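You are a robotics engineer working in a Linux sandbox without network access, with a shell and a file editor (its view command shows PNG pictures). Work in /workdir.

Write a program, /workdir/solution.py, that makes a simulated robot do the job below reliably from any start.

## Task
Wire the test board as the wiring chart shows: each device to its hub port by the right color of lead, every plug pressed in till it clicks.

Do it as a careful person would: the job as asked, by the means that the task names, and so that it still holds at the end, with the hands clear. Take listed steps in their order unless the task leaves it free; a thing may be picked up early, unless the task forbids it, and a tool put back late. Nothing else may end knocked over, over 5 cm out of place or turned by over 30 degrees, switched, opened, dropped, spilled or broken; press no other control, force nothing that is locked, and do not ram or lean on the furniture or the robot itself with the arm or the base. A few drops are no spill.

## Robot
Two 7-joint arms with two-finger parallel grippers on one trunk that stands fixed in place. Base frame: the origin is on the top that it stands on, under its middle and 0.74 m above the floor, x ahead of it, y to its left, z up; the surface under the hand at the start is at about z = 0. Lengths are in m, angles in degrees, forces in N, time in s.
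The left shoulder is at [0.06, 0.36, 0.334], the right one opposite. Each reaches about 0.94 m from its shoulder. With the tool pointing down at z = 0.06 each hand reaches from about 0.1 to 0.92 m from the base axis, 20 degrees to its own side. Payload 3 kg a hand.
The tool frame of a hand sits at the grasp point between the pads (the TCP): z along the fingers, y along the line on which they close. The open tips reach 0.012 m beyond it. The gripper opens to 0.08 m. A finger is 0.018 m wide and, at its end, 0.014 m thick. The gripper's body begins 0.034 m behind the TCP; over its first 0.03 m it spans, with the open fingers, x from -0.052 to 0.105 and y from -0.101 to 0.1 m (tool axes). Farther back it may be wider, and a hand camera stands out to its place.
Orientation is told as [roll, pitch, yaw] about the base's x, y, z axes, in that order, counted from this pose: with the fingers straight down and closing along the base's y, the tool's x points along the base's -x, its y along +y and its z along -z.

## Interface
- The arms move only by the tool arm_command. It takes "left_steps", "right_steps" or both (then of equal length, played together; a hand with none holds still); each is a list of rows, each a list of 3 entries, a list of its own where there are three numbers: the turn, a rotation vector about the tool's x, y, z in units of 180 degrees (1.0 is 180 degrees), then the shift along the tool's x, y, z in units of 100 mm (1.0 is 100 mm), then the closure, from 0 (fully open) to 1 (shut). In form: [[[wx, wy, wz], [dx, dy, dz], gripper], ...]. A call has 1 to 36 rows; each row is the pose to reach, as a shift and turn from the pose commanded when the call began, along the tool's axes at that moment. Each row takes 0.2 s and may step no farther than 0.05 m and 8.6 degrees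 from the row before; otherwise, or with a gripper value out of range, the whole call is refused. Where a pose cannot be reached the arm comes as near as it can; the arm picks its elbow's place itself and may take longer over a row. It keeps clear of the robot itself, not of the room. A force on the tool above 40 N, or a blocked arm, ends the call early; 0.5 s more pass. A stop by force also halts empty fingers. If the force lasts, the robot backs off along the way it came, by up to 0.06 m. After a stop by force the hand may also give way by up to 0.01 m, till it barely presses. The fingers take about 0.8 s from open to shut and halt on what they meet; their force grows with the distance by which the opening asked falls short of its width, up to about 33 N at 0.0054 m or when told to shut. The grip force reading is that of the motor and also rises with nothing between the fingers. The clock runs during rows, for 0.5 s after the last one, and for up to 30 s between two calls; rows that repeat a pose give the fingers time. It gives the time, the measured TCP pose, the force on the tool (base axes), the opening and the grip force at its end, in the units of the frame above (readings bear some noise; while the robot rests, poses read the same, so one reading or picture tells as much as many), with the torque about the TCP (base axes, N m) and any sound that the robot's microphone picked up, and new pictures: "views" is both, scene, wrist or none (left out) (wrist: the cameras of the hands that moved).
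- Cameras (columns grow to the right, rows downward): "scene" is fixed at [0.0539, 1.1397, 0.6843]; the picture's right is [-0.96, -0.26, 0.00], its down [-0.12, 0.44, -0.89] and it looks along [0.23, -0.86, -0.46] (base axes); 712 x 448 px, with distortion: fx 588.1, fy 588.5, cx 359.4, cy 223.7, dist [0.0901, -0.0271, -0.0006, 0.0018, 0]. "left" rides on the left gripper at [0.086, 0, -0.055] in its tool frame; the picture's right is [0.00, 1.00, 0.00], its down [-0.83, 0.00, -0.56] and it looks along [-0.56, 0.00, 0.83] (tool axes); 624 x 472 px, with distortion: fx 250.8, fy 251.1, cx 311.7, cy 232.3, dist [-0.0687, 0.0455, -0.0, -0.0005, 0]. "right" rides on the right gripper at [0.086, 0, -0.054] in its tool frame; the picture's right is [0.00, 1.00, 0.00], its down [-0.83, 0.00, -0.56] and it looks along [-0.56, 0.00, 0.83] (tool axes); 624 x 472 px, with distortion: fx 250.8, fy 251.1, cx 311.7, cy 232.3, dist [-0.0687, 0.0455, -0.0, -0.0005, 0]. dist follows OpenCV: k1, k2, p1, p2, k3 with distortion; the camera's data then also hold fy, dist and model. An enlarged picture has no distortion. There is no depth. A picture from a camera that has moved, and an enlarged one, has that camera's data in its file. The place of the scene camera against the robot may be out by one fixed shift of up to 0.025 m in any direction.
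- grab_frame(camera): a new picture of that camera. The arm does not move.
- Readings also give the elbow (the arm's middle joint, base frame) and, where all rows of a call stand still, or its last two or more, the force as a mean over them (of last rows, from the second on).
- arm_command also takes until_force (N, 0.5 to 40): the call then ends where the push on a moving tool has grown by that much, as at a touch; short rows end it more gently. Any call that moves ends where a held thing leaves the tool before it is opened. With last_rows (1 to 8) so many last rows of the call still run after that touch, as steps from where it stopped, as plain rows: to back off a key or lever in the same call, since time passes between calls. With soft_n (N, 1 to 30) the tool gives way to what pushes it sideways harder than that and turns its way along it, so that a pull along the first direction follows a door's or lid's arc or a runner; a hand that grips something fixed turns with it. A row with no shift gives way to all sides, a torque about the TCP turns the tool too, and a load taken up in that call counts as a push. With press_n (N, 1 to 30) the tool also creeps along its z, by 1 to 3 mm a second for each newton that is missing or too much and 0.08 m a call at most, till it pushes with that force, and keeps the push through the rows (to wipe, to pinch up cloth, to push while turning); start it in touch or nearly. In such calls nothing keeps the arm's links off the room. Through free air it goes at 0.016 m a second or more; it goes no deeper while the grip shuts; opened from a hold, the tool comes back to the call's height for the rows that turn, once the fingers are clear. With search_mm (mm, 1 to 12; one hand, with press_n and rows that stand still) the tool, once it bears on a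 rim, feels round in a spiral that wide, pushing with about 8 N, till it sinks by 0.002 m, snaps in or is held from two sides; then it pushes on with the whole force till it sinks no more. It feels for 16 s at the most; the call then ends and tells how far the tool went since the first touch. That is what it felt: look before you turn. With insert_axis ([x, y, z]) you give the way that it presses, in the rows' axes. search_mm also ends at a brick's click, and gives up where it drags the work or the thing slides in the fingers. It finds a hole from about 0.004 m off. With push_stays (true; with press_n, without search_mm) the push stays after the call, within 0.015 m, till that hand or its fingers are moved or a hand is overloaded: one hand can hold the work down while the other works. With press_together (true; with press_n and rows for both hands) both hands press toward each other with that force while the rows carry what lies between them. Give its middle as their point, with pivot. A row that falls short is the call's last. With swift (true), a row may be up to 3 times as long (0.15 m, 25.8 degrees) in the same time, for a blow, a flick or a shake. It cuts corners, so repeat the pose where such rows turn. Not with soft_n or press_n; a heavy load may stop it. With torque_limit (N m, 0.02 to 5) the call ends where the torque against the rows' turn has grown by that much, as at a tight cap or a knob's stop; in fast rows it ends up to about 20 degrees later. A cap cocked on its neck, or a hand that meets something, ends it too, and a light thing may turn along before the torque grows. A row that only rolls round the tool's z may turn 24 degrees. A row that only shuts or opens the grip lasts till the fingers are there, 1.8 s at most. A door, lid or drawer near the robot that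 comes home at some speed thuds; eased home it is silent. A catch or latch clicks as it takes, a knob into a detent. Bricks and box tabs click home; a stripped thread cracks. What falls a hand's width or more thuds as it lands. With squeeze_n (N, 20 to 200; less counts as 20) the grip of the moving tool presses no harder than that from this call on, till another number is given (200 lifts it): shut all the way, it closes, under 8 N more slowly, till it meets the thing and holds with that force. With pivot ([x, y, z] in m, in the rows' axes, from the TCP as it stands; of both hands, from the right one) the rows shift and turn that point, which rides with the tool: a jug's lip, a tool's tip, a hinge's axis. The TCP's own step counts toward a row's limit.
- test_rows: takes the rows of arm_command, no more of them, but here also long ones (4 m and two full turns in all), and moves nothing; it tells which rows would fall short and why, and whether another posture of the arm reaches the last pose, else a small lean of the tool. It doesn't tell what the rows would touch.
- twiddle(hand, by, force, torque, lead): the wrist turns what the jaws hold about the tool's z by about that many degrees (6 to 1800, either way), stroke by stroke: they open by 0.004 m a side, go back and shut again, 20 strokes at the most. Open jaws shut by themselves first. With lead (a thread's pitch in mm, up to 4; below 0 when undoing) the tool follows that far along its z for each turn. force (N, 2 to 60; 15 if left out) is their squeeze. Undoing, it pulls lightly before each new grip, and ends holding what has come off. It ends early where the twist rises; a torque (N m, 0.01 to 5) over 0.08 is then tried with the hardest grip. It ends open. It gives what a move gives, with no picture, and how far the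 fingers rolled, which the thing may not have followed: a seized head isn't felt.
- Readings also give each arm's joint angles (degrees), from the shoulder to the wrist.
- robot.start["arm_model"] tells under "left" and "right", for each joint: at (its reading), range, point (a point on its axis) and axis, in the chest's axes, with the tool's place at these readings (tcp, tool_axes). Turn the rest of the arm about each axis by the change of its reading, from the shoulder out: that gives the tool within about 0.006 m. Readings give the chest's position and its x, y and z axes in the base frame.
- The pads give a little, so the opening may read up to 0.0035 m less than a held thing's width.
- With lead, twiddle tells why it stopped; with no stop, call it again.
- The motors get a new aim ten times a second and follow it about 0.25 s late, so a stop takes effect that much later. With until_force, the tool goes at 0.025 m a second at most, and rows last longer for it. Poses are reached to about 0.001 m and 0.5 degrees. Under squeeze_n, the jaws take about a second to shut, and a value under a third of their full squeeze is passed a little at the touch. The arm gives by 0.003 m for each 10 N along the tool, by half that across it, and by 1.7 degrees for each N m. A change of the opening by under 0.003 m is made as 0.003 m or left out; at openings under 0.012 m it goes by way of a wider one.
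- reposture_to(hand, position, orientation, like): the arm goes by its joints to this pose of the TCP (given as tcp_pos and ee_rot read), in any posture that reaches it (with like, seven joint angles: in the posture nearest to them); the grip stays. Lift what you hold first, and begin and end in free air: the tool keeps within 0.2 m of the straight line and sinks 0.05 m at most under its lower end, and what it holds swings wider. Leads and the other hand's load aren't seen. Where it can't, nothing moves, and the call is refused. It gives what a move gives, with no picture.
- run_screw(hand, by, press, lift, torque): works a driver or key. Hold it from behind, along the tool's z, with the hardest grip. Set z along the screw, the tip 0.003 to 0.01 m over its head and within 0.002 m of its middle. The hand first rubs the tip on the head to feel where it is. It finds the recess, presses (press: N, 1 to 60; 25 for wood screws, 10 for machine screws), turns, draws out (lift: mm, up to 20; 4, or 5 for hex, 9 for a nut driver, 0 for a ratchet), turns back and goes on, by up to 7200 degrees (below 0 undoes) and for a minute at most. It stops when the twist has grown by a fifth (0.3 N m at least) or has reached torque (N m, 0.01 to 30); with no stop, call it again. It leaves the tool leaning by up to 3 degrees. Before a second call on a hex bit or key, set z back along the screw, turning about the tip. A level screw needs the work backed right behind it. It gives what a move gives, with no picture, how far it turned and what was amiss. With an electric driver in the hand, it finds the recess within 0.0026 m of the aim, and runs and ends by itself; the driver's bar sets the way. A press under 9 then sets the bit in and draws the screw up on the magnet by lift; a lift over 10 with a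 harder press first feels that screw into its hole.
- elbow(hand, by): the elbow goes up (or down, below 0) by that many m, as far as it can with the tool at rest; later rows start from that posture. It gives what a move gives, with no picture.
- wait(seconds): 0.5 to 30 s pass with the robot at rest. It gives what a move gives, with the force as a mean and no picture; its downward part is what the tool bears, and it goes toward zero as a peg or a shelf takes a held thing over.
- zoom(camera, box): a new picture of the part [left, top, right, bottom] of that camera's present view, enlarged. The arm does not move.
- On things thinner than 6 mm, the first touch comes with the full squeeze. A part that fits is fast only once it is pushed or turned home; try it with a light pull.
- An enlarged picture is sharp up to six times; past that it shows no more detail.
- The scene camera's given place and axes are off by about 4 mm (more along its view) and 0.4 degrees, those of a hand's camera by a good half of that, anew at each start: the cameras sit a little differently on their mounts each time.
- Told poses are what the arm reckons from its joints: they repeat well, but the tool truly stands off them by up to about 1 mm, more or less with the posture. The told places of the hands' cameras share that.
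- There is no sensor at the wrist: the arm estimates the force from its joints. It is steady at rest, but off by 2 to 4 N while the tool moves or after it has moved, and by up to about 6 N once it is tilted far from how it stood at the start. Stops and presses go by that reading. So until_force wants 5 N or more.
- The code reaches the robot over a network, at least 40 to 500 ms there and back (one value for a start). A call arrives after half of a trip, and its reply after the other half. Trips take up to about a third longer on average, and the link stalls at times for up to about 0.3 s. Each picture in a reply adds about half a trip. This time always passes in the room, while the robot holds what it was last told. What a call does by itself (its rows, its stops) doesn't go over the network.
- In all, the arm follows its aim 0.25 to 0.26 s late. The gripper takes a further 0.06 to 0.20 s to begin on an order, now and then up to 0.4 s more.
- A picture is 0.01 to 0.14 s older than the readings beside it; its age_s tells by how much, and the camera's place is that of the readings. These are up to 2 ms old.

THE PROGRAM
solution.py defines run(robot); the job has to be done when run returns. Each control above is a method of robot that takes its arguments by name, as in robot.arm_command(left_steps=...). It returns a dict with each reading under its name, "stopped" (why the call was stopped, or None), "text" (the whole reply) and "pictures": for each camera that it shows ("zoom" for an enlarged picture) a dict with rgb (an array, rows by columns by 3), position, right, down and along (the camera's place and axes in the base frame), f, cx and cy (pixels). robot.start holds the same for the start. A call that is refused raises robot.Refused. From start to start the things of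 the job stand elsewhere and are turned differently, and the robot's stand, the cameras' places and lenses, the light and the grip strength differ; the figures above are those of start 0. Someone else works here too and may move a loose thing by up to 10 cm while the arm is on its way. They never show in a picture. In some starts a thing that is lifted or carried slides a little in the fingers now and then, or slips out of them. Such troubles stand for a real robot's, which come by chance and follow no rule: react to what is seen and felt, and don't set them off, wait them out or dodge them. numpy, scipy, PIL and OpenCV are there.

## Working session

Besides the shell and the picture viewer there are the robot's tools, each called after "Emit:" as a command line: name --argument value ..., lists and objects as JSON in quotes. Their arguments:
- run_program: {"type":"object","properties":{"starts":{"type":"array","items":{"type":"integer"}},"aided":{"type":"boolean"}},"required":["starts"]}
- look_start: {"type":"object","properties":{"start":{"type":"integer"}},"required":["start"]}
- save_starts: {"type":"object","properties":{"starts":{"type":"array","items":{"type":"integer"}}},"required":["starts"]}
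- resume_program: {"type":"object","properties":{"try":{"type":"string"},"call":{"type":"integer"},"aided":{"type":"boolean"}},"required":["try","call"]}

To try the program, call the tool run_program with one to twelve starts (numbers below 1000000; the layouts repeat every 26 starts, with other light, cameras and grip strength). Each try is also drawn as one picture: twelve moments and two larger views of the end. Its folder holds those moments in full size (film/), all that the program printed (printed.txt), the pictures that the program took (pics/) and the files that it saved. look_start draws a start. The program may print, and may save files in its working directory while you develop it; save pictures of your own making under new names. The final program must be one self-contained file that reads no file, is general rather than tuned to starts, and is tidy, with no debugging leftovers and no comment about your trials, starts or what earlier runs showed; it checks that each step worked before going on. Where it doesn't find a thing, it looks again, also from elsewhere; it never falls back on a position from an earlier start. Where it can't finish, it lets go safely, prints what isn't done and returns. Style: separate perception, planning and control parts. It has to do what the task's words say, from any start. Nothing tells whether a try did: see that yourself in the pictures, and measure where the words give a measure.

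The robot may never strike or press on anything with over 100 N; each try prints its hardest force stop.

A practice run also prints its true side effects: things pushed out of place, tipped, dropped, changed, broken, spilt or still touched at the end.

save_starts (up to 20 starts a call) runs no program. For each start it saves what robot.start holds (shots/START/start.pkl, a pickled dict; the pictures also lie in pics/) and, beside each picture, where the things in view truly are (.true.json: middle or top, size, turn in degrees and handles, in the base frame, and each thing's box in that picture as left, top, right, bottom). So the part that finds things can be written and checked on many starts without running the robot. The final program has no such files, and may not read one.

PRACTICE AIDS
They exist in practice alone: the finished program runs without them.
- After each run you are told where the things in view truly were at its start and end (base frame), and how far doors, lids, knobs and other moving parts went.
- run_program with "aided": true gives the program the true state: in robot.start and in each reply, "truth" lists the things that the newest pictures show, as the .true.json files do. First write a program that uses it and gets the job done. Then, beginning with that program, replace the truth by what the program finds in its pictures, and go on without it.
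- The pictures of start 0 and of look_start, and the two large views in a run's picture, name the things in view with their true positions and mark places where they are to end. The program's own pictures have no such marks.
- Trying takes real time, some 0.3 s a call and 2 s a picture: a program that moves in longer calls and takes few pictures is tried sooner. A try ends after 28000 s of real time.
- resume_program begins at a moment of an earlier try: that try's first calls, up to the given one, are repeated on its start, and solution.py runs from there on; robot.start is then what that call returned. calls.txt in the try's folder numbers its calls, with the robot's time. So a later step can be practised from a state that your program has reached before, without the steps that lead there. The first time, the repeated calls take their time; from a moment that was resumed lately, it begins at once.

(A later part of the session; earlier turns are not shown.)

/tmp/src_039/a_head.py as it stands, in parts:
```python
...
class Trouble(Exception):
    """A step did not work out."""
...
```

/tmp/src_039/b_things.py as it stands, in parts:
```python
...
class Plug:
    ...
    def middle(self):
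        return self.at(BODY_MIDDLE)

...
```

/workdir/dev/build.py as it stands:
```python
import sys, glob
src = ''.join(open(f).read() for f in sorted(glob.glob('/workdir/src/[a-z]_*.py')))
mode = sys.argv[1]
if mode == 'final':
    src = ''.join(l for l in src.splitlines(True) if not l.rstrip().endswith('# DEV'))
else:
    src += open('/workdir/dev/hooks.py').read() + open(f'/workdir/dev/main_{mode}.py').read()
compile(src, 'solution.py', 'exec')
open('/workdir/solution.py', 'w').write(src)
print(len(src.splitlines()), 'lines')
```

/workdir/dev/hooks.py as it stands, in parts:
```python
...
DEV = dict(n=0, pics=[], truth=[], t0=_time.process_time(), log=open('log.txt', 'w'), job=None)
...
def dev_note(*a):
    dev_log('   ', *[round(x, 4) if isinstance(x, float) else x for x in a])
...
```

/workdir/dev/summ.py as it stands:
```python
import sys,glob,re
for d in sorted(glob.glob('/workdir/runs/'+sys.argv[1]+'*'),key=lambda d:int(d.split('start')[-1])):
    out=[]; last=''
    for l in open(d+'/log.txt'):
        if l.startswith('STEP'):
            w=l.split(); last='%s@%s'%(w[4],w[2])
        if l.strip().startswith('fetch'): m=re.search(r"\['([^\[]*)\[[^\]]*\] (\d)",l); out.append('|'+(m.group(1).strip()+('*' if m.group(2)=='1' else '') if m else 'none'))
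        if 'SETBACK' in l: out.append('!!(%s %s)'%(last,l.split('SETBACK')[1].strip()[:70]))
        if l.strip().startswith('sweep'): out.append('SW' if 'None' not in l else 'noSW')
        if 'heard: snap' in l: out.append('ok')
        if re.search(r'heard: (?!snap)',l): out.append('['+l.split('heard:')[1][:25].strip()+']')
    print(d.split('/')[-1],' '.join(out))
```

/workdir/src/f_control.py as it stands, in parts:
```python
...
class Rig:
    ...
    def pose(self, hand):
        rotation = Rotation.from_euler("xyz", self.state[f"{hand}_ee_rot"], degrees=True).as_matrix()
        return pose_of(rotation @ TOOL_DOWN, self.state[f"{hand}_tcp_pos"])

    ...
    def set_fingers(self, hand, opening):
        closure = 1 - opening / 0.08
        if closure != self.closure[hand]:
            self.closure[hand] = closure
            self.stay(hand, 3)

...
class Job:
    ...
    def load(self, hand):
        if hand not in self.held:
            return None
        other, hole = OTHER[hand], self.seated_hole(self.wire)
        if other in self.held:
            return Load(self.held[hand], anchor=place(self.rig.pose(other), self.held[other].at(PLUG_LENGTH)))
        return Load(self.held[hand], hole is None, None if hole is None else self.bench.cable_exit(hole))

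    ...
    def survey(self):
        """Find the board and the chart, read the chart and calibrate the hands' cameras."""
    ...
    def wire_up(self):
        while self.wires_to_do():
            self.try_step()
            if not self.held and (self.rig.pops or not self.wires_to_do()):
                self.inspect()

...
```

Emit:
run_program --starts '[7026,7027,7028,7029,7030,7031,7032,7033,7034,7035,7036,7037]'

```text
start 7026: the program ran to its end; ended at 980 s after 560 calls; force stops 0; side effects: none; picture: runs/042_start7026/film.png
truly, at the start (base frame, m): red lead middle [0.345, 0.416, 0.004]; red plug middle [0.333, 0.317, 0.008], turned -173.0 degrees; red plug middle [0.383, 0.323, 0.008], turned -173.0 degrees; yellow lead middle [0.254, -0.417, 0.004]; yellow plug middle [0.24, -0.318, 0.008], turned -7.0 degrees; yellow plug middle [0.29, -0.324, 0.008], turned 173.0 degrees; blue lead middle [0.51, -0.381, 0.004]; blue plug middle [0.431, -0.319, 0.008], turned -144.0 degrees; blue plug middle [0.471, -0.288, 0.008], turned 38.0 degrees; green lead middle [0.214, 0.352, 0.004]; green plug middle [0.206, 0.252, 0.008], turned -170.0 degrees; green plug middle [0.255, 0.261, 0.008], turned 10.0 degrees; purple lead middle [0.575, 0.365, 0.004]; purple plug middle [0.516, 0.284, 0.008], turned -22.0 degrees; purple plug middle [0.562, 0.266, 0.008], turned 158.0 degrees; wiring chart middle [0.633, -0.04, 0.133], turned -85.0 degrees
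truly, at the end (base frame, m): red lead middle [0.281, 0.146, 0.088]; red plug middle [0.26, 0.049, 0.05], turned 80.0 degrees; red plug middle [0.333, 0.161, 0.05], turned 16.0 degrees; yellow lead middle [0.297, 0.054, 0.074]; yellow plug middle [0.261, -0.015, 0.05], turned -164.0 degrees; yellow plug middle [0.333, 0.08, 0.05], turned -165.0 degrees; blue lead middle [0.289, 0.03, 0.067]; blue plug middle [0.332, 0.0, 0.05], turned -60.0 degrees; blue plug middle [0.261, 0.079, 0.05], turned -129.0 degrees; green lead middle [0.304, -0.065, 0.07]; green plug middle [0.331, -0.08, 0.05], turned 167.0 degrees; green plug middle [0.261, -0.08, 0.05], turned -76.0 degrees; purple lead middle [0.278, -0.141, 0.072]; purple plug middle [0.333, -0.16, 0.05], turned -29.0 degrees; purple plug middle [0.26, -0.048, 0.05], turned -76.0 degrees
Done: red lead from device 1 to port 2.
Done: yellow lead from device 2 to port 4.
Done: green lead from device 4 to port 6.
Done: blue lead from device 3 to port 1.
Done: purple lead from device 5 to port 5.
calls 558 pics 98 cpu 124 seated 10

start 7027: the program ran to its end; ended at 1288 s after 596 calls; force stops 0; side effects: none; picture: runs/042_start7027/film.png
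truly, at the start (base frame, m): red lead middle [0.392, 0.405, 0.006]; red plug middle [0.323, 0.328, 0.007], turned -30.0 degrees; red plug middle [0.367, 0.312, 0.007], turned -30.0 degrees; yellow lead middle [0.195, -0.363, 0.004]; yellow plug middle [0.169, -0.267, 0.008], turned 1.0 degrees; yellow plug middle [0.219, -0.266, 0.008], turned -179.0 degrees; blue lead middle [0.387, -0.413, 0.004]; blue plug middle [0.388, -0.313, 0.008], turned 164.0 degrees; blue plug middle [0.436, -0.325, 0.008], turned -14.0 degrees; green lead middle [0.26, 0.411, 0.004]; green plug middle [0.229, 0.316, 0.008], turned 176.0 degrees; green plug middle [0.279, 0.313, 0.008], turned -3.0 degrees; purple lead middle [0.404, 0.382, 0.007]; purple plug middle [0.412, 0.293, 0.008], turned 15.0 degrees; purple plug middle [0.441, 0.29, 0.007], turned 29.0 degrees; wiring chart middle [0.632, 0.121, 0.133], turned -84.0 degrees
truly, at the end (base frame, m): red lead middle [0.28, 0.142, 0.071]; red plug middle [0.261, 0.049, 0.05], turned 73.0 degrees; red plug middle [0.333, 0.161, 0.05], turned 17.0 degrees; yellow lead middle [0.296, 0.05, 0.071]; yellow plug middle [0.26, -0.015, 0.05], turned -145.0 degrees; yellow plug middle [0.332, 0.081, 0.05], turned -135.0 degrees; blue lead middle [0.313, 0.073, 0.079]; blue plug middle [0.26, 0.081, 0.05], turned -131.0 degrees; blue plug middle [0.332, 0.001, 0.05], turned -41.0 degrees; green lead middle [0.303, -0.066, 0.071]; green plug middle [0.331, -0.079, 0.05], turned -165.0 degrees; green plug middle [0.26, -0.08, 0.05], turned -74.0 degrees; purple lead middle [0.286, -0.147, 0.103]; purple plug middle [0.26, -0.049, 0.05], turned 104.0 degrees; purple plug middle [0.332, -0.161, 0.05], turned 165.0 degrees
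Done: red lead from device 1 to port 2.
Done: yellow lead from device 2 to port 4.
Done: green lead from device 4 to port 6.
Done: blue lead from device 3 to port 1.
Done: purple lead from device 5 to port 5.
calls 595 pics 105 cpu 131 seated 10

start 7028: the program ran to its end; ended at 1069 s after 557 calls; force stops 0; side effects: none; picture: runs/042_start7028/film.png
truly, at the start (base frame, m): red lead middle [0.362, 0.384, 0.004]; red plug middle [0.347, 0.285, 0.008], turned -175.0 degrees; red plug middle [0.397, 0.289, 0.008], turned 6.0 degrees; yellow lead middle [0.322, -0.376, 0.004]; yellow plug middle [0.262, -0.296, 0.008], turned 22.0 degrees; yellow plug middle [0.309, -0.278, 0.008], turned -158.0 degrees; blue lead middle [0.446, -0.399, 0.004]; blue plug middle [0.413, -0.305, 0.008], turned -176.0 degrees; blue plug middle [0.463, -0.3, 0.008], turned 5.0 degrees; green lead middle [0.265, 0.354, 0.004]; green plug middle [0.253, 0.255, 0.008], turned -172.0 degrees; green plug middle [0.303, 0.262, 0.008], turned 8.0 degrees; purple lead middle [0.432, 0.372, 0.004]; purple plug middle [0.451, 0.274, 0.008], turned 26.0 degrees; purple plug middle [0.496, 0.296, 0.008], turned -154.0 degrees; wiring chart middle [0.557, -0.017, 0.133], turned -92.0 degrees
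truly, at the end (base frame, m): red lead middle [0.292, 0.106, 0.105]; red plug middle [0.261, 0.049, 0.05], turned 76.0 degrees; red plug middle [0.332, 0.16, 0.05], turned 16.0 degrees; yellow lead middle [0.314, 0.032, 0.072]; yellow plug middle [0.331, 0.08, 0.05], turned 31.0 degrees; yellow plug middle [0.26, -0.015, 0.05], turned -135.0 degrees; blue lead middle [0.286, 0.032, 0.076]; blue plug middle [0.331, 0.0, 0.05], turned -59.0 degrees; blue plug middle [0.261, 0.08, 0.05], turned -119.0 degrees; green lead middle [0.289, -0.115, 0.073]; green plug middle [0.26, -0.079, 0.05], turned -59.0 degrees; green plug middle [0.332, -0.08, 0.05], turned 166.0 degrees; purple lead middle [0.28, -0.118, 0.081]; purple plug middle [0.259, -0.048, 0.05], turned -75.0 degrees; purple plug middle [0.332, -0.16, 0.05], turned 111.0 degrees
Done: red lead from device 1 to port 2.
Done: yellow lead from device 2 to port 4.
Done: green lead from device 4 to port 6.
Done: blue lead from device 3 to port 1.
Done: purple lead from device 5 to port 5.
calls 556 pics 99 cpu 125 seated 10

start 7029: the program ran to its end; ended at 1219 s after 607 calls; force stops 0; side effects: none; picture: runs/042_start7029/film.png
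truly, at the start (base frame, m): red lead middle [0.375, 0.364, 0.004]; red plug middle [0.339, 0.271, 0.008], turned 173.0 degrees; red plug middle [0.389, 0.265, 0.008], turned 173.0 degrees; yellow lead middle [0.261, -0.382, 0.004]; yellow plug middle [0.196, -0.306, 0.008], turned 26.0 degrees; yellow plug middle [0.241, -0.284, 0.008], turned -154.0 degrees; blue lead middle [0.488, -0.39, 0.004]; blue plug middle [0.427, -0.312, 0.008], turned -157.0 degrees; blue plug middle [0.473, -0.291, 0.008], turned 24.0 degrees; green lead middle [0.237, 0.326, 0.004]; green plug middle [0.159, 0.263, 0.008], turned 143.0 degrees; green plug middle [0.199, 0.233, 0.008], turned -36.0 degrees; purple lead middle [0.443, 0.348, 0.004]; purple plug middle [0.429, 0.248, 0.008], turned 7.0 degrees; purple plug middle [0.479, 0.254, 0.008], turned -174.0 degrees; wiring chart middle [0.628, 0.096, 0.133], turned -95.0 degrees
truly, at the end (base frame, m): red lead middle [0.307, 0.129, 0.081]; red plug middle [0.332, 0.16, 0.05], turned 16.0 degrees; red plug middle [0.261, 0.048, 0.051], turned 45.0 degrees; yellow lead middle [0.308, 0.043, 0.073]; yellow plug middle [0.261, -0.016, 0.05], turned -164.0 degrees; yellow plug middle [0.332, 0.081, 0.05], turned -137.0 degrees; blue lead middle [0.314, 0.067, 0.073]; blue plug middle [0.26, 0.08, 0.05], turned -122.0 degrees; blue plug middle [0.332, 0.001, 0.05], turned -32.0 degrees; green lead middle [0.301, -0.067, 0.068]; green plug middle [0.331, -0.08, 0.05], turned -161.0 degrees; green plug middle [0.26, -0.08, 0.05], turned -66.0 degrees; purple lead middle [0.308, -0.108, 0.064]; purple plug middle [0.332, -0.16, 0.05], turned -41.0 degrees; purple plug middle [0.261, -0.048, 0.05], turned -72.0 degrees
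Setback: the red plug is not where the left hand can pick it up
Done: red lead from device 1 to port 2.
Done: yellow lead from device 2 to port 4.
Done: green lead from device 4 to port 6.
Done: blue lead from device 3 to port 1.
Done: purple lead from device 5 to port 5.
calls 607 pics 103 cpu 163 seated 10

start 7030: the program ran to its end; ended at 1332 s after 593 calls; force stops 0; side effects: none; picture: runs/042_start7030/film.png
truly, at the start (base frame, m): red lead middle [0.368, 0.408, 0.005]; red plug middle [0.336, 0.312, 0.008], turned 179.0 degrees; red plug middle [0.385, 0.311, 0.008], turned 0.0 degrees; yellow lead middle [0.239, -0.41, 0.004]; yellow plug middle [0.264, -0.314, 0.008], turned -29.0 degrees; yellow plug middle [0.307, -0.338, 0.008], turned 151.0 degrees; blue lead middle [0.415, -0.379, 0.004]; blue plug middle [0.422, -0.279, 0.008], turned 160.0 degrees; blue plug middle [0.47, -0.295, 0.008], turned -18.0 degrees; green lead middle [0.209, 0.371, 0.004]; green plug middle [0.156, 0.287, 0.008], turned 162.0 degrees; green plug middle [0.204, 0.272, 0.008], turned -17.0 degrees; purple lead middle [0.433, 0.373, 0.007]; purple plug middle [0.441, 0.275, 0.007], turned 17.0 degrees; purple plug middle [0.488, 0.288, 0.007], turned 19.0 degrees; wiring chart middle [0.592, 0.017, 0.133], turned -93.0 degrees
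truly, at the end (base frame, m): red lead middle [0.332, 0.102, 0.073]; red plug middle [0.26, 0.049, 0.05], turned -62.0 degrees; red plug middle [0.333, 0.161, 0.05], turned 165.0 degrees; yellow lead middle [0.301, 0.047, 0.067]; yellow plug middle [0.26, -0.015, 0.05], turned -170.0 degrees; yellow plug middle [0.332, 0.081, 0.05], turned -151.0 degrees; blue lead middle [0.312, 0.072, 0.076]; blue plug middle [0.26, 0.081, 0.05], turned -124.0 degrees; blue plug middle [0.332, 0.0, 0.05], turned -45.0 degrees; green lead middle [0.302, -0.073, 0.061]; green plug middle [0.332, -0.08, 0.05], turned -161.0 degrees; green plug middle [0.26, -0.08, 0.05], turned -74.0 degrees; purple lead middle [0.308, -0.104, 0.071]; purple plug middle [0.332, -0.16, 0.05], turned -44.0 degrees; purple plug middle [0.26, -0.048, 0.05], turned -70.0 degrees
Done: red lead from device 1 to port 2.
Done: yellow lead from device 2 to port 4.
Done: green lead from device 4 to port 6.
Done: blue lead from device 3 to port 1.
Done: purple lead from device 5 to port 5.
calls 593 pics 102 cpu 140 seated 10

start 7031: the program ran to its end; ended at 1225 s after 600 calls; force stops 0; side effects: none; picture: runs/042_start7031/film.png
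truly, at the start (base frame, m): red lead middle [0.346, 0.251, 0.004]; red plug middle [0.334, 0.152, 0.008], turned -173.0 degrees; red plug middle [0.383, 0.158, 0.008], turned -173.0 degrees; yellow lead middle [0.231, -0.447, 0.004]; yellow plug middle [0.219, -0.348, 0.008], turned -7.0 degrees; yellow plug middle [0.269, -0.355, 0.008], turned 173.0 degrees; blue lead middle [0.345, -0.445, 0.004]; blue plug middle [0.318, -0.349, 0.008], turned 180.0 degrees; blue plug middle [0.369, -0.348, 0.008], turned 1.0 degrees; green lead middle [0.182, 0.22, 0.004]; green plug middle [0.12, 0.142, 0.008], turned 156.0 degrees; green plug middle [0.166, 0.121, 0.008], turned -24.0 degrees; purple lead middle [0.512, 0.272, 0.004]; purple plug middle [0.491, 0.174, 0.008], turned 2.0 degrees; purple plug middle [0.541, 0.176, 0.008], turned -178.0 degrees; wiring chart middle [0.597, -0.11, 0.133], turned -106.0 degrees
truly, at the end (base frame, m): red lead middle [0.317, -0.02, 0.074]; red plug middle [0.26, -0.053, 0.05], turned -54.0 degrees; red plug middle [0.331, 0.059, 0.05], turned -149.0 degrees; yellow lead middle [0.306, -0.09, 0.117]; yellow plug middle [0.332, -0.021, 0.05], turned -2.0 degrees; yellow plug middle [0.26, -0.117, 0.05], turned 107.0 degrees; blue lead middle [0.285, -0.068, 0.077]; blue plug middle [0.332, -0.101, 0.05], turned -63.0 degrees; blue plug middle [0.26, -0.02, 0.05], turned -122.0 degrees; green lead middle [0.305, -0.166, 0.066]; green plug middle [0.332, -0.18, 0.05], turned -163.0 degrees; green plug middle [0.261, -0.18, 0.05], turned -41.0 degrees; purple lead middle [0.322, -0.203, 0.075]; purple plug middle [0.332, -0.259, 0.05], turned 149.0 degrees; purple plug middle [0.26, -0.149, 0.05], turned -73.0 degrees
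Done: red lead from device 1 to port 2.
Done: yellow lead from device 2 to port 4.
Done: green lead from device 4 to port 6.
Done: blue lead from device 3 to port 1.
Done: purple lead from device 5 to port 5.
calls 600 pics 108 cpu 135 seated 10

start 7032: the program ran to its end; ended at 1132 s after 612 calls; force stops 0; side effects: none; picture: runs/042_start7032/film.png
truly, at the start (base frame, m): red lead middle [0.39, 0.404, 0.004]; red plug middle [0.344, 0.315, 0.008], turned 166.0 degrees; red plug middle [0.392, 0.304, 0.008], turned 167.0 degrees; yellow lead middle [0.234, -0.414, 0.004]; yellow plug middle [0.245, -0.315, 0.008], turned -21.0 degrees; yellow plug middle [0.292, -0.333, 0.008], turned 159.0 degrees; blue lead middle [0.371, -0.369, 0.004]; blue plug middle [0.353, -0.271, 0.008], turned 175.0 degrees; blue plug middle [0.403, -0.274, 0.008], turned -4.0 degrees; green lead middle [0.214, 0.288, 0.004]; green plug middle [0.187, 0.192, 0.008], turned -30.0 degrees; purple lead middle [0.484, 0.302, 0.004]; purple plug middle [0.504, 0.204, 0.008], turned 26.0 degrees; purple plug middle [0.549, 0.226, 0.008], turned -154.0 degrees; wiring chart middle [0.56, -0.062, 0.133], turned -83.0 degrees
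truly, at the end (base frame, m): red lead middle [0.296, 0.107, 0.106]; red plug middle [0.26, 0.049, 0.051], turned 74.0 degrees; red plug middle [0.333, 0.161, 0.05], turned 14.0 degrees; yellow lead middle [0.316, 0.035, 0.073]; yellow plug middle [0.332, 0.08, 0.05], turned 32.0 degrees; yellow plug middle [0.26, -0.015, 0.05], turned -120.0 degrees; blue lead middle [0.287, 0.037, 0.076]; blue plug middle [0.332, 0.0, 0.05], turned -66.0 degrees; blue plug middle [0.26, 0.081, 0.05], turned -120.0 degrees; green lead middle [0.303, -0.066, 0.069]; green plug middle [0.331, -0.08, 0.05], turned -164.0 degrees; green plug middle [0.26, -0.08, 0.05], turned -57.0 degrees; purple lead middle [0.313, -0.101, 0.078]; purple plug middle [0.331, -0.16, 0.05], turned 121.0 degrees; purple plug middle [0.26, -0.049, 0.05], turned -119.0 degrees
Done: red lead from device 1 to port 2.
Done: yellow lead from device 2 to port 4.
Done: green lead from device 4 to port 6.
Done: blue lead from device 3 to port 1.
Done: purple lead from device 5 to port 5.
calls 611 pics 107 cpu 135 seated 10

start 7033: the program ran to its end; ended at 1009 s after 566 calls; force stops 0; side effects: none; picture: runs/042_start7033/film.png
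truly, at the start (base frame, m): red lead middle [0.366, 0.381, 0.004]; red plug middle [0.34, 0.284, 0.008], turned 179.0 degrees; red plug middle [0.39, 0.284, 0.008], turned 179.0 degrees; yellow lead middle [0.33, -0.361, 0.004]; yellow plug middle [0.251, -0.3, 0.008], turned 38.0 degrees; yellow plug middle [0.291, -0.269, 0.008], turned -142.0 degrees; blue lead middle [0.436, -0.296, 0.004]; blue plug middle [0.458, -0.199, 0.008], turned 152.0 degrees; blue plug middle [0.502, -0.221, 0.008], turned -27.0 degrees; green lead middle [0.248, 0.417, 0.004]; green plug middle [0.233, 0.319, 0.008], turned -174.0 degrees; green plug middle [0.283, 0.324, 0.008], turned 6.0 degrees; purple lead middle [0.462, 0.276, 0.004]; purple plug middle [0.446, 0.177, 0.008], turned 6.0 degrees; purple plug middle [0.496, 0.182, 0.008], turned -175.0 degrees; wiring chart middle [0.626, 0.09, 0.133], turned -90.0 degrees
truly, at the end (base frame, m): red lead middle [0.28, 0.142, 0.071]; red plug middle [0.261, 0.049, 0.05], turned 74.0 degrees; red plug middle [0.333, 0.161, 0.05], turned 16.0 degrees; yellow lead middle [0.282, 0.058, 0.081]; yellow plug middle [0.26, -0.016, 0.05], turned -157.0 degrees; yellow plug middle [0.332, 0.08, 0.05], turned -152.0 degrees; blue lead middle [0.286, 0.035, 0.067]; blue plug middle [0.332, 0.0, 0.05], turned -56.0 degrees; blue plug middle [0.261, 0.08, 0.05], turned -125.0 degrees; green lead middle [0.308, -0.072, 0.075]; green plug middle [0.332, -0.08, 0.05], turned -163.0 degrees; green plug middle [0.261, -0.08, 0.05], turned -53.0 degrees; purple lead middle [0.275, -0.144, 0.07]; purple plug middle [0.332, -0.16, 0.05], turned -72.0 degrees; purple plug middle [0.26, -0.049, 0.05], turned -75.0 degrees
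Done: red lead from device 1 to port 2.
Done: yellow lead from device 2 to port 4.
Done: green lead from device 4 to port 6.
Done: blue lead from device 3 to port 1.
Done: purple lead from device 5 to port 5.
calls 564 pics 96 cpu 127 seated 10

start 7034: the program ran to its end; ended at 1009 s after 561 calls; force stops 0; side effects: none; picture: runs/042_start7034/film.png
truly, at the start (base frame, m): red lead middle [0.432, 0.272, 0.004]; red plug middle [0.453, 0.174, 0.008], turned -154.0 degrees; red plug middle [0.498, 0.197, 0.008], turned -153.0 degrees; yellow lead middle [0.297, -0.381, 0.004]; yellow plug middle [0.264, -0.287, 0.008], turned 5.0 degrees; yellow plug middle [0.313, -0.283, 0.008], turned -175.0 degrees; blue lead middle [0.397, -0.413, 0.004]; blue plug middle [0.377, -0.315, 0.008], turned 176.0 degrees; blue plug middle [0.427, -0.318, 0.008], turned -2.0 degrees; green lead middle [0.259, 0.381, 0.004]; green plug middle [0.241, 0.283, 0.008], turned -176.0 degrees; green plug middle [0.291, 0.286, 0.008], turned 5.0 degrees; purple lead middle [0.542, 0.366, 0.004]; purple plug middle [0.504, 0.274, 0.008], turned -8.0 degrees; purple plug middle [0.554, 0.267, 0.008], turned 172.0 degrees; wiring chart middle [0.648, -0.042, 0.133], turned -92.0 degrees
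truly, at the end (base frame, m): red lead middle [0.279, 0.141, 0.071]; red plug middle [0.261, 0.048, 0.05], turned 73.0 degrees; red plug middle [0.332, 0.161, 0.05], turned 28.0 degrees; yellow lead middle [0.3, 0.048, 0.073]; yellow plug middle [0.26, -0.016, 0.05], turned -143.0 degrees; yellow plug middle [0.332, 0.081, 0.05], turned -167.0 degrees; blue lead middle [0.314, 0.072, 0.079]; blue plug middle [0.26, 0.08, 0.05], turned -136.0 degrees; blue plug middle [0.332, 0.0, 0.05], turned -62.0 degrees; green lead middle [0.308, -0.068, 0.074]; green plug middle [0.331, -0.08, 0.05], turned -166.0 degrees; green plug middle [0.261, -0.08, 0.05], turned -53.0 degrees; purple lead middle [0.299, -0.136, 0.103]; purple plug middle [0.26, -0.049, 0.05], turned -46.0 degrees; purple plug middle [0.332, -0.16, 0.05], turned -19.0 degrees
Done: red lead from device 1 to port 2.
Done: yellow lead from device 2 to port 4.
Done: green lead from device 4 to port 6.
Done: blue lead from device 3 to port 1.
Done: purple lead from device 5 to port 5.
calls 560 pics 99 cpu 143 seated 10

start 7035: the program ran to its end; ended at 1195 s after 580 calls; force stops 0; side effects: none; picture: runs/042_start7035/film.png
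truly, at the start (base frame, m): red lead middle [0.34, 0.37, 0.004]; red plug middle [0.332, 0.27, 0.008], turned -170.0 degrees; red plug middle [0.381, 0.278, 0.008], turned -170.0 degrees; yellow lead middle [0.271, -0.398, 0.004]; yellow plug middle [0.228, -0.308, 0.008], turned 13.0 degrees; yellow plug middle [0.271, -0.301, 0.008], turned 14.0 degrees; blue lead middle [0.344, -0.377, 0.004]; blue plug middle [0.323, -0.279, 0.008], turned 180.0 degrees; blue plug middle [0.374, -0.281, 0.008], turned -2.0 degrees; green lead middle [0.259, 0.393, 0.004]; green plug middle [0.207, 0.308, 0.008], turned 163.0 degrees; green plug middle [0.255, 0.293, 0.008], turned -17.0 degrees; purple lead middle [0.513, 0.31, 0.004]; purple plug middle [0.52, 0.21, 0.008], turned 18.0 degrees; purple plug middle [0.568, 0.225, 0.008], turned -162.0 degrees; wiring chart middle [0.643, -0.081, 0.133], turned -93.0 degrees
truly, at the end (base frame, m): red lead middle [0.28, 0.143, 0.076]; red plug middle [0.26, 0.049, 0.05], turned 72.0 degrees; red plug middle [0.333, 0.16, 0.05], turned 16.0 degrees; yellow lead middle [0.306, 0.051, 0.075]; yellow plug middle [0.26, -0.016, 0.05], turned -142.0 degrees; yellow plug middle [0.331, 0.08, 0.05], turned -163.0 degrees; blue lead middle [0.313, 0.073, 0.078]; blue plug middle [0.26, 0.08, 0.05], turned -114.0 degrees; blue plug middle [0.332, 0.001, 0.05], turned -29.0 degrees; green lead middle [0.301, -0.075, 0.063]; green plug middle [0.332, -0.08, 0.05], turned -152.0 degrees; green plug middle [0.26, -0.08, 0.05], turned -73.0 degrees; purple lead middle [0.288, -0.133, 0.069]; purple plug middle [0.332, -0.16, 0.05], turned -14.0 degrees; purple plug middle [0.26, -0.049, 0.05], turned -46.0 degrees
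Done: red lead from device 1 to port 2.
Done: yellow lead from device 2 to port 4.
Done: green lead from device 4 to port 6.
Done: blue lead from device 3 to port 1.
Done: purple lead from device 5 to port 5.
calls 580 pics 105 cpu 136 seated 10

start 7036: the program ran to its end; ended at 988 s after 553 calls; force stops 0; side effects: none; picture: runs/042_start7036/film.png
truly, at the start (base frame, m): red lead middle [0.332, 0.337, 0.004]; red plug middle [0.334, 0.237, 0.008], turned -165.0 degrees; red plug middle [0.382, 0.25, 0.008], turned -165.0 degrees; yellow lead middle [0.229, -0.45, 0.004]; yellow plug middle [0.216, -0.351, 0.008], turned -7.0 degrees; yellow plug middle [0.266, -0.357, 0.008], turned 173.0 degrees; blue lead middle [0.323, -0.437, 0.004]; blue plug middle [0.337, -0.338, 0.008], turned 156.0 degrees; blue plug middle [0.384, -0.357, 0.008], turned -22.0 degrees; green lead middle [0.083, 0.201, 0.004]; green plug middle [0.117, 0.108, 0.008], turned -146.0 degrees; green plug middle [0.158, 0.136, 0.008], turned 35.0 degrees; purple lead middle [0.426, 0.355, 0.004]; purple plug middle [0.453, 0.258, 0.008], turned 30.0 degrees; purple plug middle [0.497, 0.283, 0.008], turned -150.0 degrees; wiring chart middle [0.573, -0.152, 0.133], turned -89.0 degrees
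truly, at the end (base frame, m): red lead middle [0.285, 0.053, 0.071]; red plug middle [0.331, 0.111, 0.05], turned -148.0 degrees; red plug middle [0.26, -0.003, 0.05], turned -50.0 degrees; yellow lead middle [0.28, 0.007, 0.083]; yellow plug middle [0.26, -0.066, 0.05], turned -134.0 degrees; yellow plug middle [0.333, 0.03, 0.05], turned -156.0 degrees; blue lead middle [0.288, -0.015, 0.066]; blue plug middle [0.332, -0.05, 0.05], turned -53.0 degrees; blue plug middle [0.261, 0.03, 0.05], turned -139.0 degrees; green lead middle [0.302, -0.119, 0.061]; green plug middle [0.331, -0.13, 0.05], turned 166.0 degrees; green plug middle [0.26, -0.131, 0.05], turned -78.0 degrees; purple lead middle [0.291, -0.162, 0.072]; purple plug middle [0.26, -0.099, 0.05], turned -60.0 degrees; purple plug middle [0.333, -0.21, 0.05], turned 92.0 degrees
Done: red lead from device 1 to port 2.
Done: yellow lead from device 2 to port 4.
Done: green lead from device 4 to port 6.
Done: blue lead from device 3 to port 1.
Done: purple lead from device 5 to port 5.
calls 553 pics 99 cpu 128 seated 10

start 7037: the program ran to its end; ended at 1191 s after 558 calls; force stops 0; side effects: none; picture: runs/042_start7037/film.png
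truly, at the start (base frame, m): red lead middle [0.339, 0.365, 0.004]; red plug middle [0.314, 0.268, 0.008], turned 180.0 degrees; red plug middle [0.364, 0.268, 0.008], turned 180.0 degrees; yellow lead middle [0.237, -0.371, 0.004]; yellow plug middle [0.251, -0.272, 0.008], turned -23.0 degrees; yellow plug middle [0.297, -0.292, 0.008], turned 157.0 degrees; blue lead middle [0.404, -0.378, 0.004]; blue plug middle [0.429, -0.282, 0.008], turned 150.0 degrees; blue plug middle [0.473, -0.306, 0.008], turned -29.0 degrees; green lead middle [0.261, 0.373, 0.004]; green plug middle [0.197, 0.296, 0.008], turned 154.0 degrees; green plug middle [0.242, 0.275, 0.008], turned -25.0 degrees; purple lead middle [0.484, 0.392, 0.004]; purple plug middle [0.432, 0.307, 0.008], turned -17.0 degrees; purple plug middle [0.48, 0.292, 0.008], turned 163.0 degrees; wiring chart middle [0.567, 0.002, 0.133], turned -96.0 degrees
truly, at the end (base frame, m): red lead middle [0.294, 0.098, 0.079]; red plug middle [0.26, 0.05, 0.05], turned 74.0 degrees; red plug middle [0.332, 0.161, 0.051], turned 16.0 degrees; yellow lead middle [0.308, 0.042, 0.073]; yellow plug middle [0.261, -0.015, 0.05], turned -165.0 degrees; yellow plug middle [0.333, 0.081, 0.05], turned -148.0 degrees; blue lead middle [0.313, 0.073, 0.077]; blue plug middle [0.26, 0.081, 0.05], turned -119.0 degrees; blue plug middle [0.332, 0.0, 0.05], turned -53.0 degrees; green lead middle [0.305, -0.071, 0.062]; green plug middle [0.332, -0.08, 0.05], turned -164.0 degrees; green plug middle [0.26, -0.081, 0.05], turned -46.0 degrees; purple lead middle [0.286, -0.114, 0.074]; purple plug middle [0.261, -0.048, 0.05], turned -73.0 degrees; purple plug middle [0.332, -0.16, 0.05], turned 120.0 degrees
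Done: red lead from device 1 to port 2.
Done: yellow lead from device 2 to port 4.
Done: green lead from device 4 to port 6.
Done: blue lead from device 3 to port 1.
Done: purple lead from device 5 to port 5.
calls 557 pics 98 cpu 126 seated 10
```

View /workdir/runs/042_start7029/film.png

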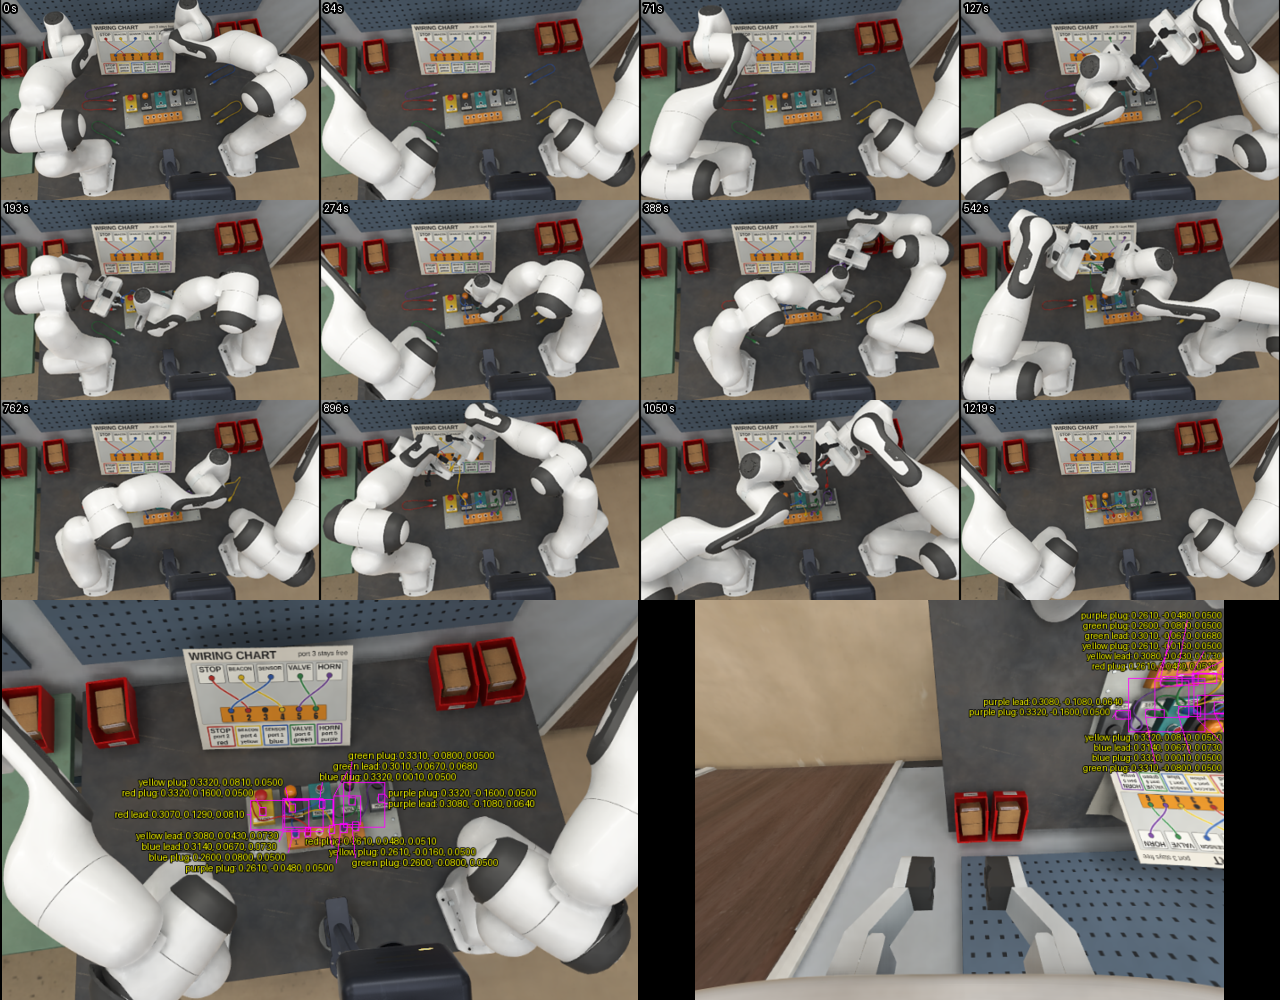

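```bash
cd /workdir; cp -r src /tmp/src_042; python3 dev/summ.py 042 | cut -c1-200; grep -B14 -A3 SETBACK runs/042_start7029/log.txt | sed -E 's/\[-?[0-9]+(, -?[0-9]+){6}\]//' | cut -c1-260; cat dev/main_x.py
```

```text
042_start7026 |none ok ok |none ok ok |none ok ok |none ok ok |none ok ok
042_start7027 |none ok ok |none ok ok |none ok ok |none SW ok ok |none ok ok
042_start7028 |none ok ok |none ok ok |none ok ok |none ok ok |none ok ok
042_start7029 |none ok ok |none ok ok |none ok ok |none !!(green@341 the red plug is not where the left hand can pick it up) |none SW ok ok |none |none ok ok
042_start7030 |none ok ok |none ok ok |none SW ok ok |none ok ok |none ok ok
042_start7031 |none ok ok |none ok ok |none ok ok |none ok ok |none |none SW ok ok
042_start7032 |none ok ok |none ok ok |none ok ok |none ok ok |none |none ok ok
042_start7033 |none ok ok |none ok ok |none SW ok ok |none ok ok |none ok ok
042_start7034 |none ok ok |none ok ok |none ok ok |none ok ok |none ok ok
042_start7035 |none ok ok |none ok ok |none ok ok |none ok ok |none ok ok
042_start7036 |none ok ok |none ok ok |none ok ok |none ok ok |none ok ok
042_start7037 |none ok ok |none ok ok |none ok ok |none ok ok |none ok ok
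    touch 0.0069
339 t677 arm l [0.3311, -0.0803, 0.0596]  F [-3.3, 5.7, 12.2] gap 0.0139   heard: snap
    pressed -0.0002 [-3.3, 5.7, 12.2] snap
340 t679 arm l [0.331, -0.0803, 0.0601]  F [-0.3, 1.1, 2.0] gap 0.0238   
341 t681 arm l [0.3246, -0.0803, 0.1547]  F [-2.1, 1.7, -1.2] gap 0.0238   
STEP call 341 t681 green {} {0: 'blue', 8: 'blue', 10: 'purple', 4: 'purple', 5: 'green', 9: 'green'}
    fetch ['7.3 red left [0.39  0.251] False c5.3', '9.2 yellow left [ 0.233 -0.27 ] False c7.2']
342 t687 arm l [0.3247, -0.0804, 0.1545]  F [-1.9, 1.7, -1.5] gap 0.0357   
343 t692 rep l [0.3914, 0.1877, 0.1734]  F [-0.4, 0.7, -1.6] gap 0.0357   
344 t694 rep l [0.406, 0.2497, 0.137]  F [-1.5, 0.3, -0.5] gap 0.0357   
    pic 60 left call 346
347 t698 arm l [0.4061, 0.2494, 0.1372]  F [-1.6, 0.1, -0.5] gap 0.0459   
348 t705 rep l [0.3721, 0.2396, 0.1378]  F [-2.4, 1.1, -1.1] gap 0.0459   
    pic 61 left call 350
    SETBACK the red plug is not where the left hand can pick it up
351 t709 arm l [0.3637, 0.2326, 0.2074]  F [-1.7, 0.8, -1.8] gap 0.0459   
STEP call 351 t709 red {} {0: 'blue', 8: 'blue', 10: 'purple', 4: 'purple', 5: 'green', 9: 'green'}
352 t712 rep l [0.3211, 0.3995, 0.3777]  F [-2.8, 0.8, -1.9] gap 0.0459   
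def dev_main(job):
    DEV['start'] = job.rig.robot.start
    job.survey()
    dice = np.random.default_rng(int(abs(job.bench.board.middle[0] * 1e6)) % 1000)
    advance = job.advance; done = set(); chosen = list(dice.permutation(list(LEAD_HUES))[:3])
    def tricky():
        if len(job.held) == 1 and job.wire.colour not in done and job.wire.colour in chosen:
            (hand, held), = job.held.items()
            if not job.load(hand).hanging and (is_held_upright(held) or dice.random() < 0.6):
                done.add(job.wire.colour)
                dev_step(job)
                if len(done) == 2:
                    dev_note('FORCED lay down')
                    return job.lay_down(hand)
                dev_note('FORCED drop')
                job.rig.set_fingers(hand, WIDE)   # as if it slipped out
                job.check_grips()
        return advance()
    job.advance = tricky
    job.wire_up()
    for hole in (int(dice.choice([0, 1, 3, 4, 5])), int(dice.integers(6, 11))):
        if hole not in job.bench.seated: continue
        colour = job.bench.seated[hole]
        mate = [h for h in job.bench.seated if job.bench.seated[h] == colour and h != hole]
        if not mate: continue
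        gs = sorted((g for hand in HANDS for g in job.planner.insertions(hand, hole, job.bench.cable_exit(mate[0]), standoff=PICK_STANDOFF)[:1]), key=lambda g: g.cost)
        if not gs: continue
        g = gs[0]; hand = g.hand; dev_note('FORCED pull', hole, colour)
        try:
            pose = pose_for(UPRIGHT, job.seat(hand, hole), g.pose[:3, 0])
            job.park(OTHER[hand]); job.rig.set_fingers(hand, NARROW); job.travel(hand, g.ready)
            job.move_straight(hand, backed_off(pose, 0.06)); job.move_straight(hand, pose, stride=0.005, until_force=9)
            job.rig.set_fingers(hand, 0.0)
            job.move_straight(hand, shifted(pose, [0.008, 0.0, 0.025]), 0.02, stride=0.005)
            job.let_go(hand, NARROW, 0.08)
        except Trouble as t:
            dev_setback(t); job.recover()
        job.inspect()
        job.wire_up()
    raise Trouble('end')
```

```bash
cd /workdir && cp dev/main_x.py /tmp/main_x_old.py && cat > dev/main_x.py <<'EOF'
class Cap(BaseException): pass
def dev_main(job):
    DEV['start'] = job.rig.robot.start
    job.survey()
    dice = np.random.default_rng(int(abs(job.bench.board.middle[0] * 1e7 + job.bench.chart.pose[0, 3] * 1e5)) % 10000)
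    at = [int(dice.integers(0, 40)), int(dice.integers(45, 85))]
    call, count = job.rig.call, [0]
    def tricky(control, **a):
        if DEV['n'] > 1250:
            raise Cap()
        if control == 'reposture_to' and a['hand'] in job.held:
            count[0] += 1
            if count[0] - 1 in at:
                hand = a['hand']
                dev_note('FORCED drop', hand, job.wire.colour, 'two hands' if len(job.held) == 2 else 'hanging' if job.load(hand).hanging else 'tied', job.rig.pose(hand)[:3, 3])
                print('FORCED drop', job.wire.colour)
                job.rig.set_fingers(hand, 0.03); job.rig.set_fingers(hand, 0.0)
        return call(control, **a)
    job.rig.call = tricky
    try:
        job.wire_up()
    except Cap:
        job.rig.call = call
        print('CAP')
    raise Trouble('end')
EOF
python3 dev/build.py x
```

```text
2402 lines
```

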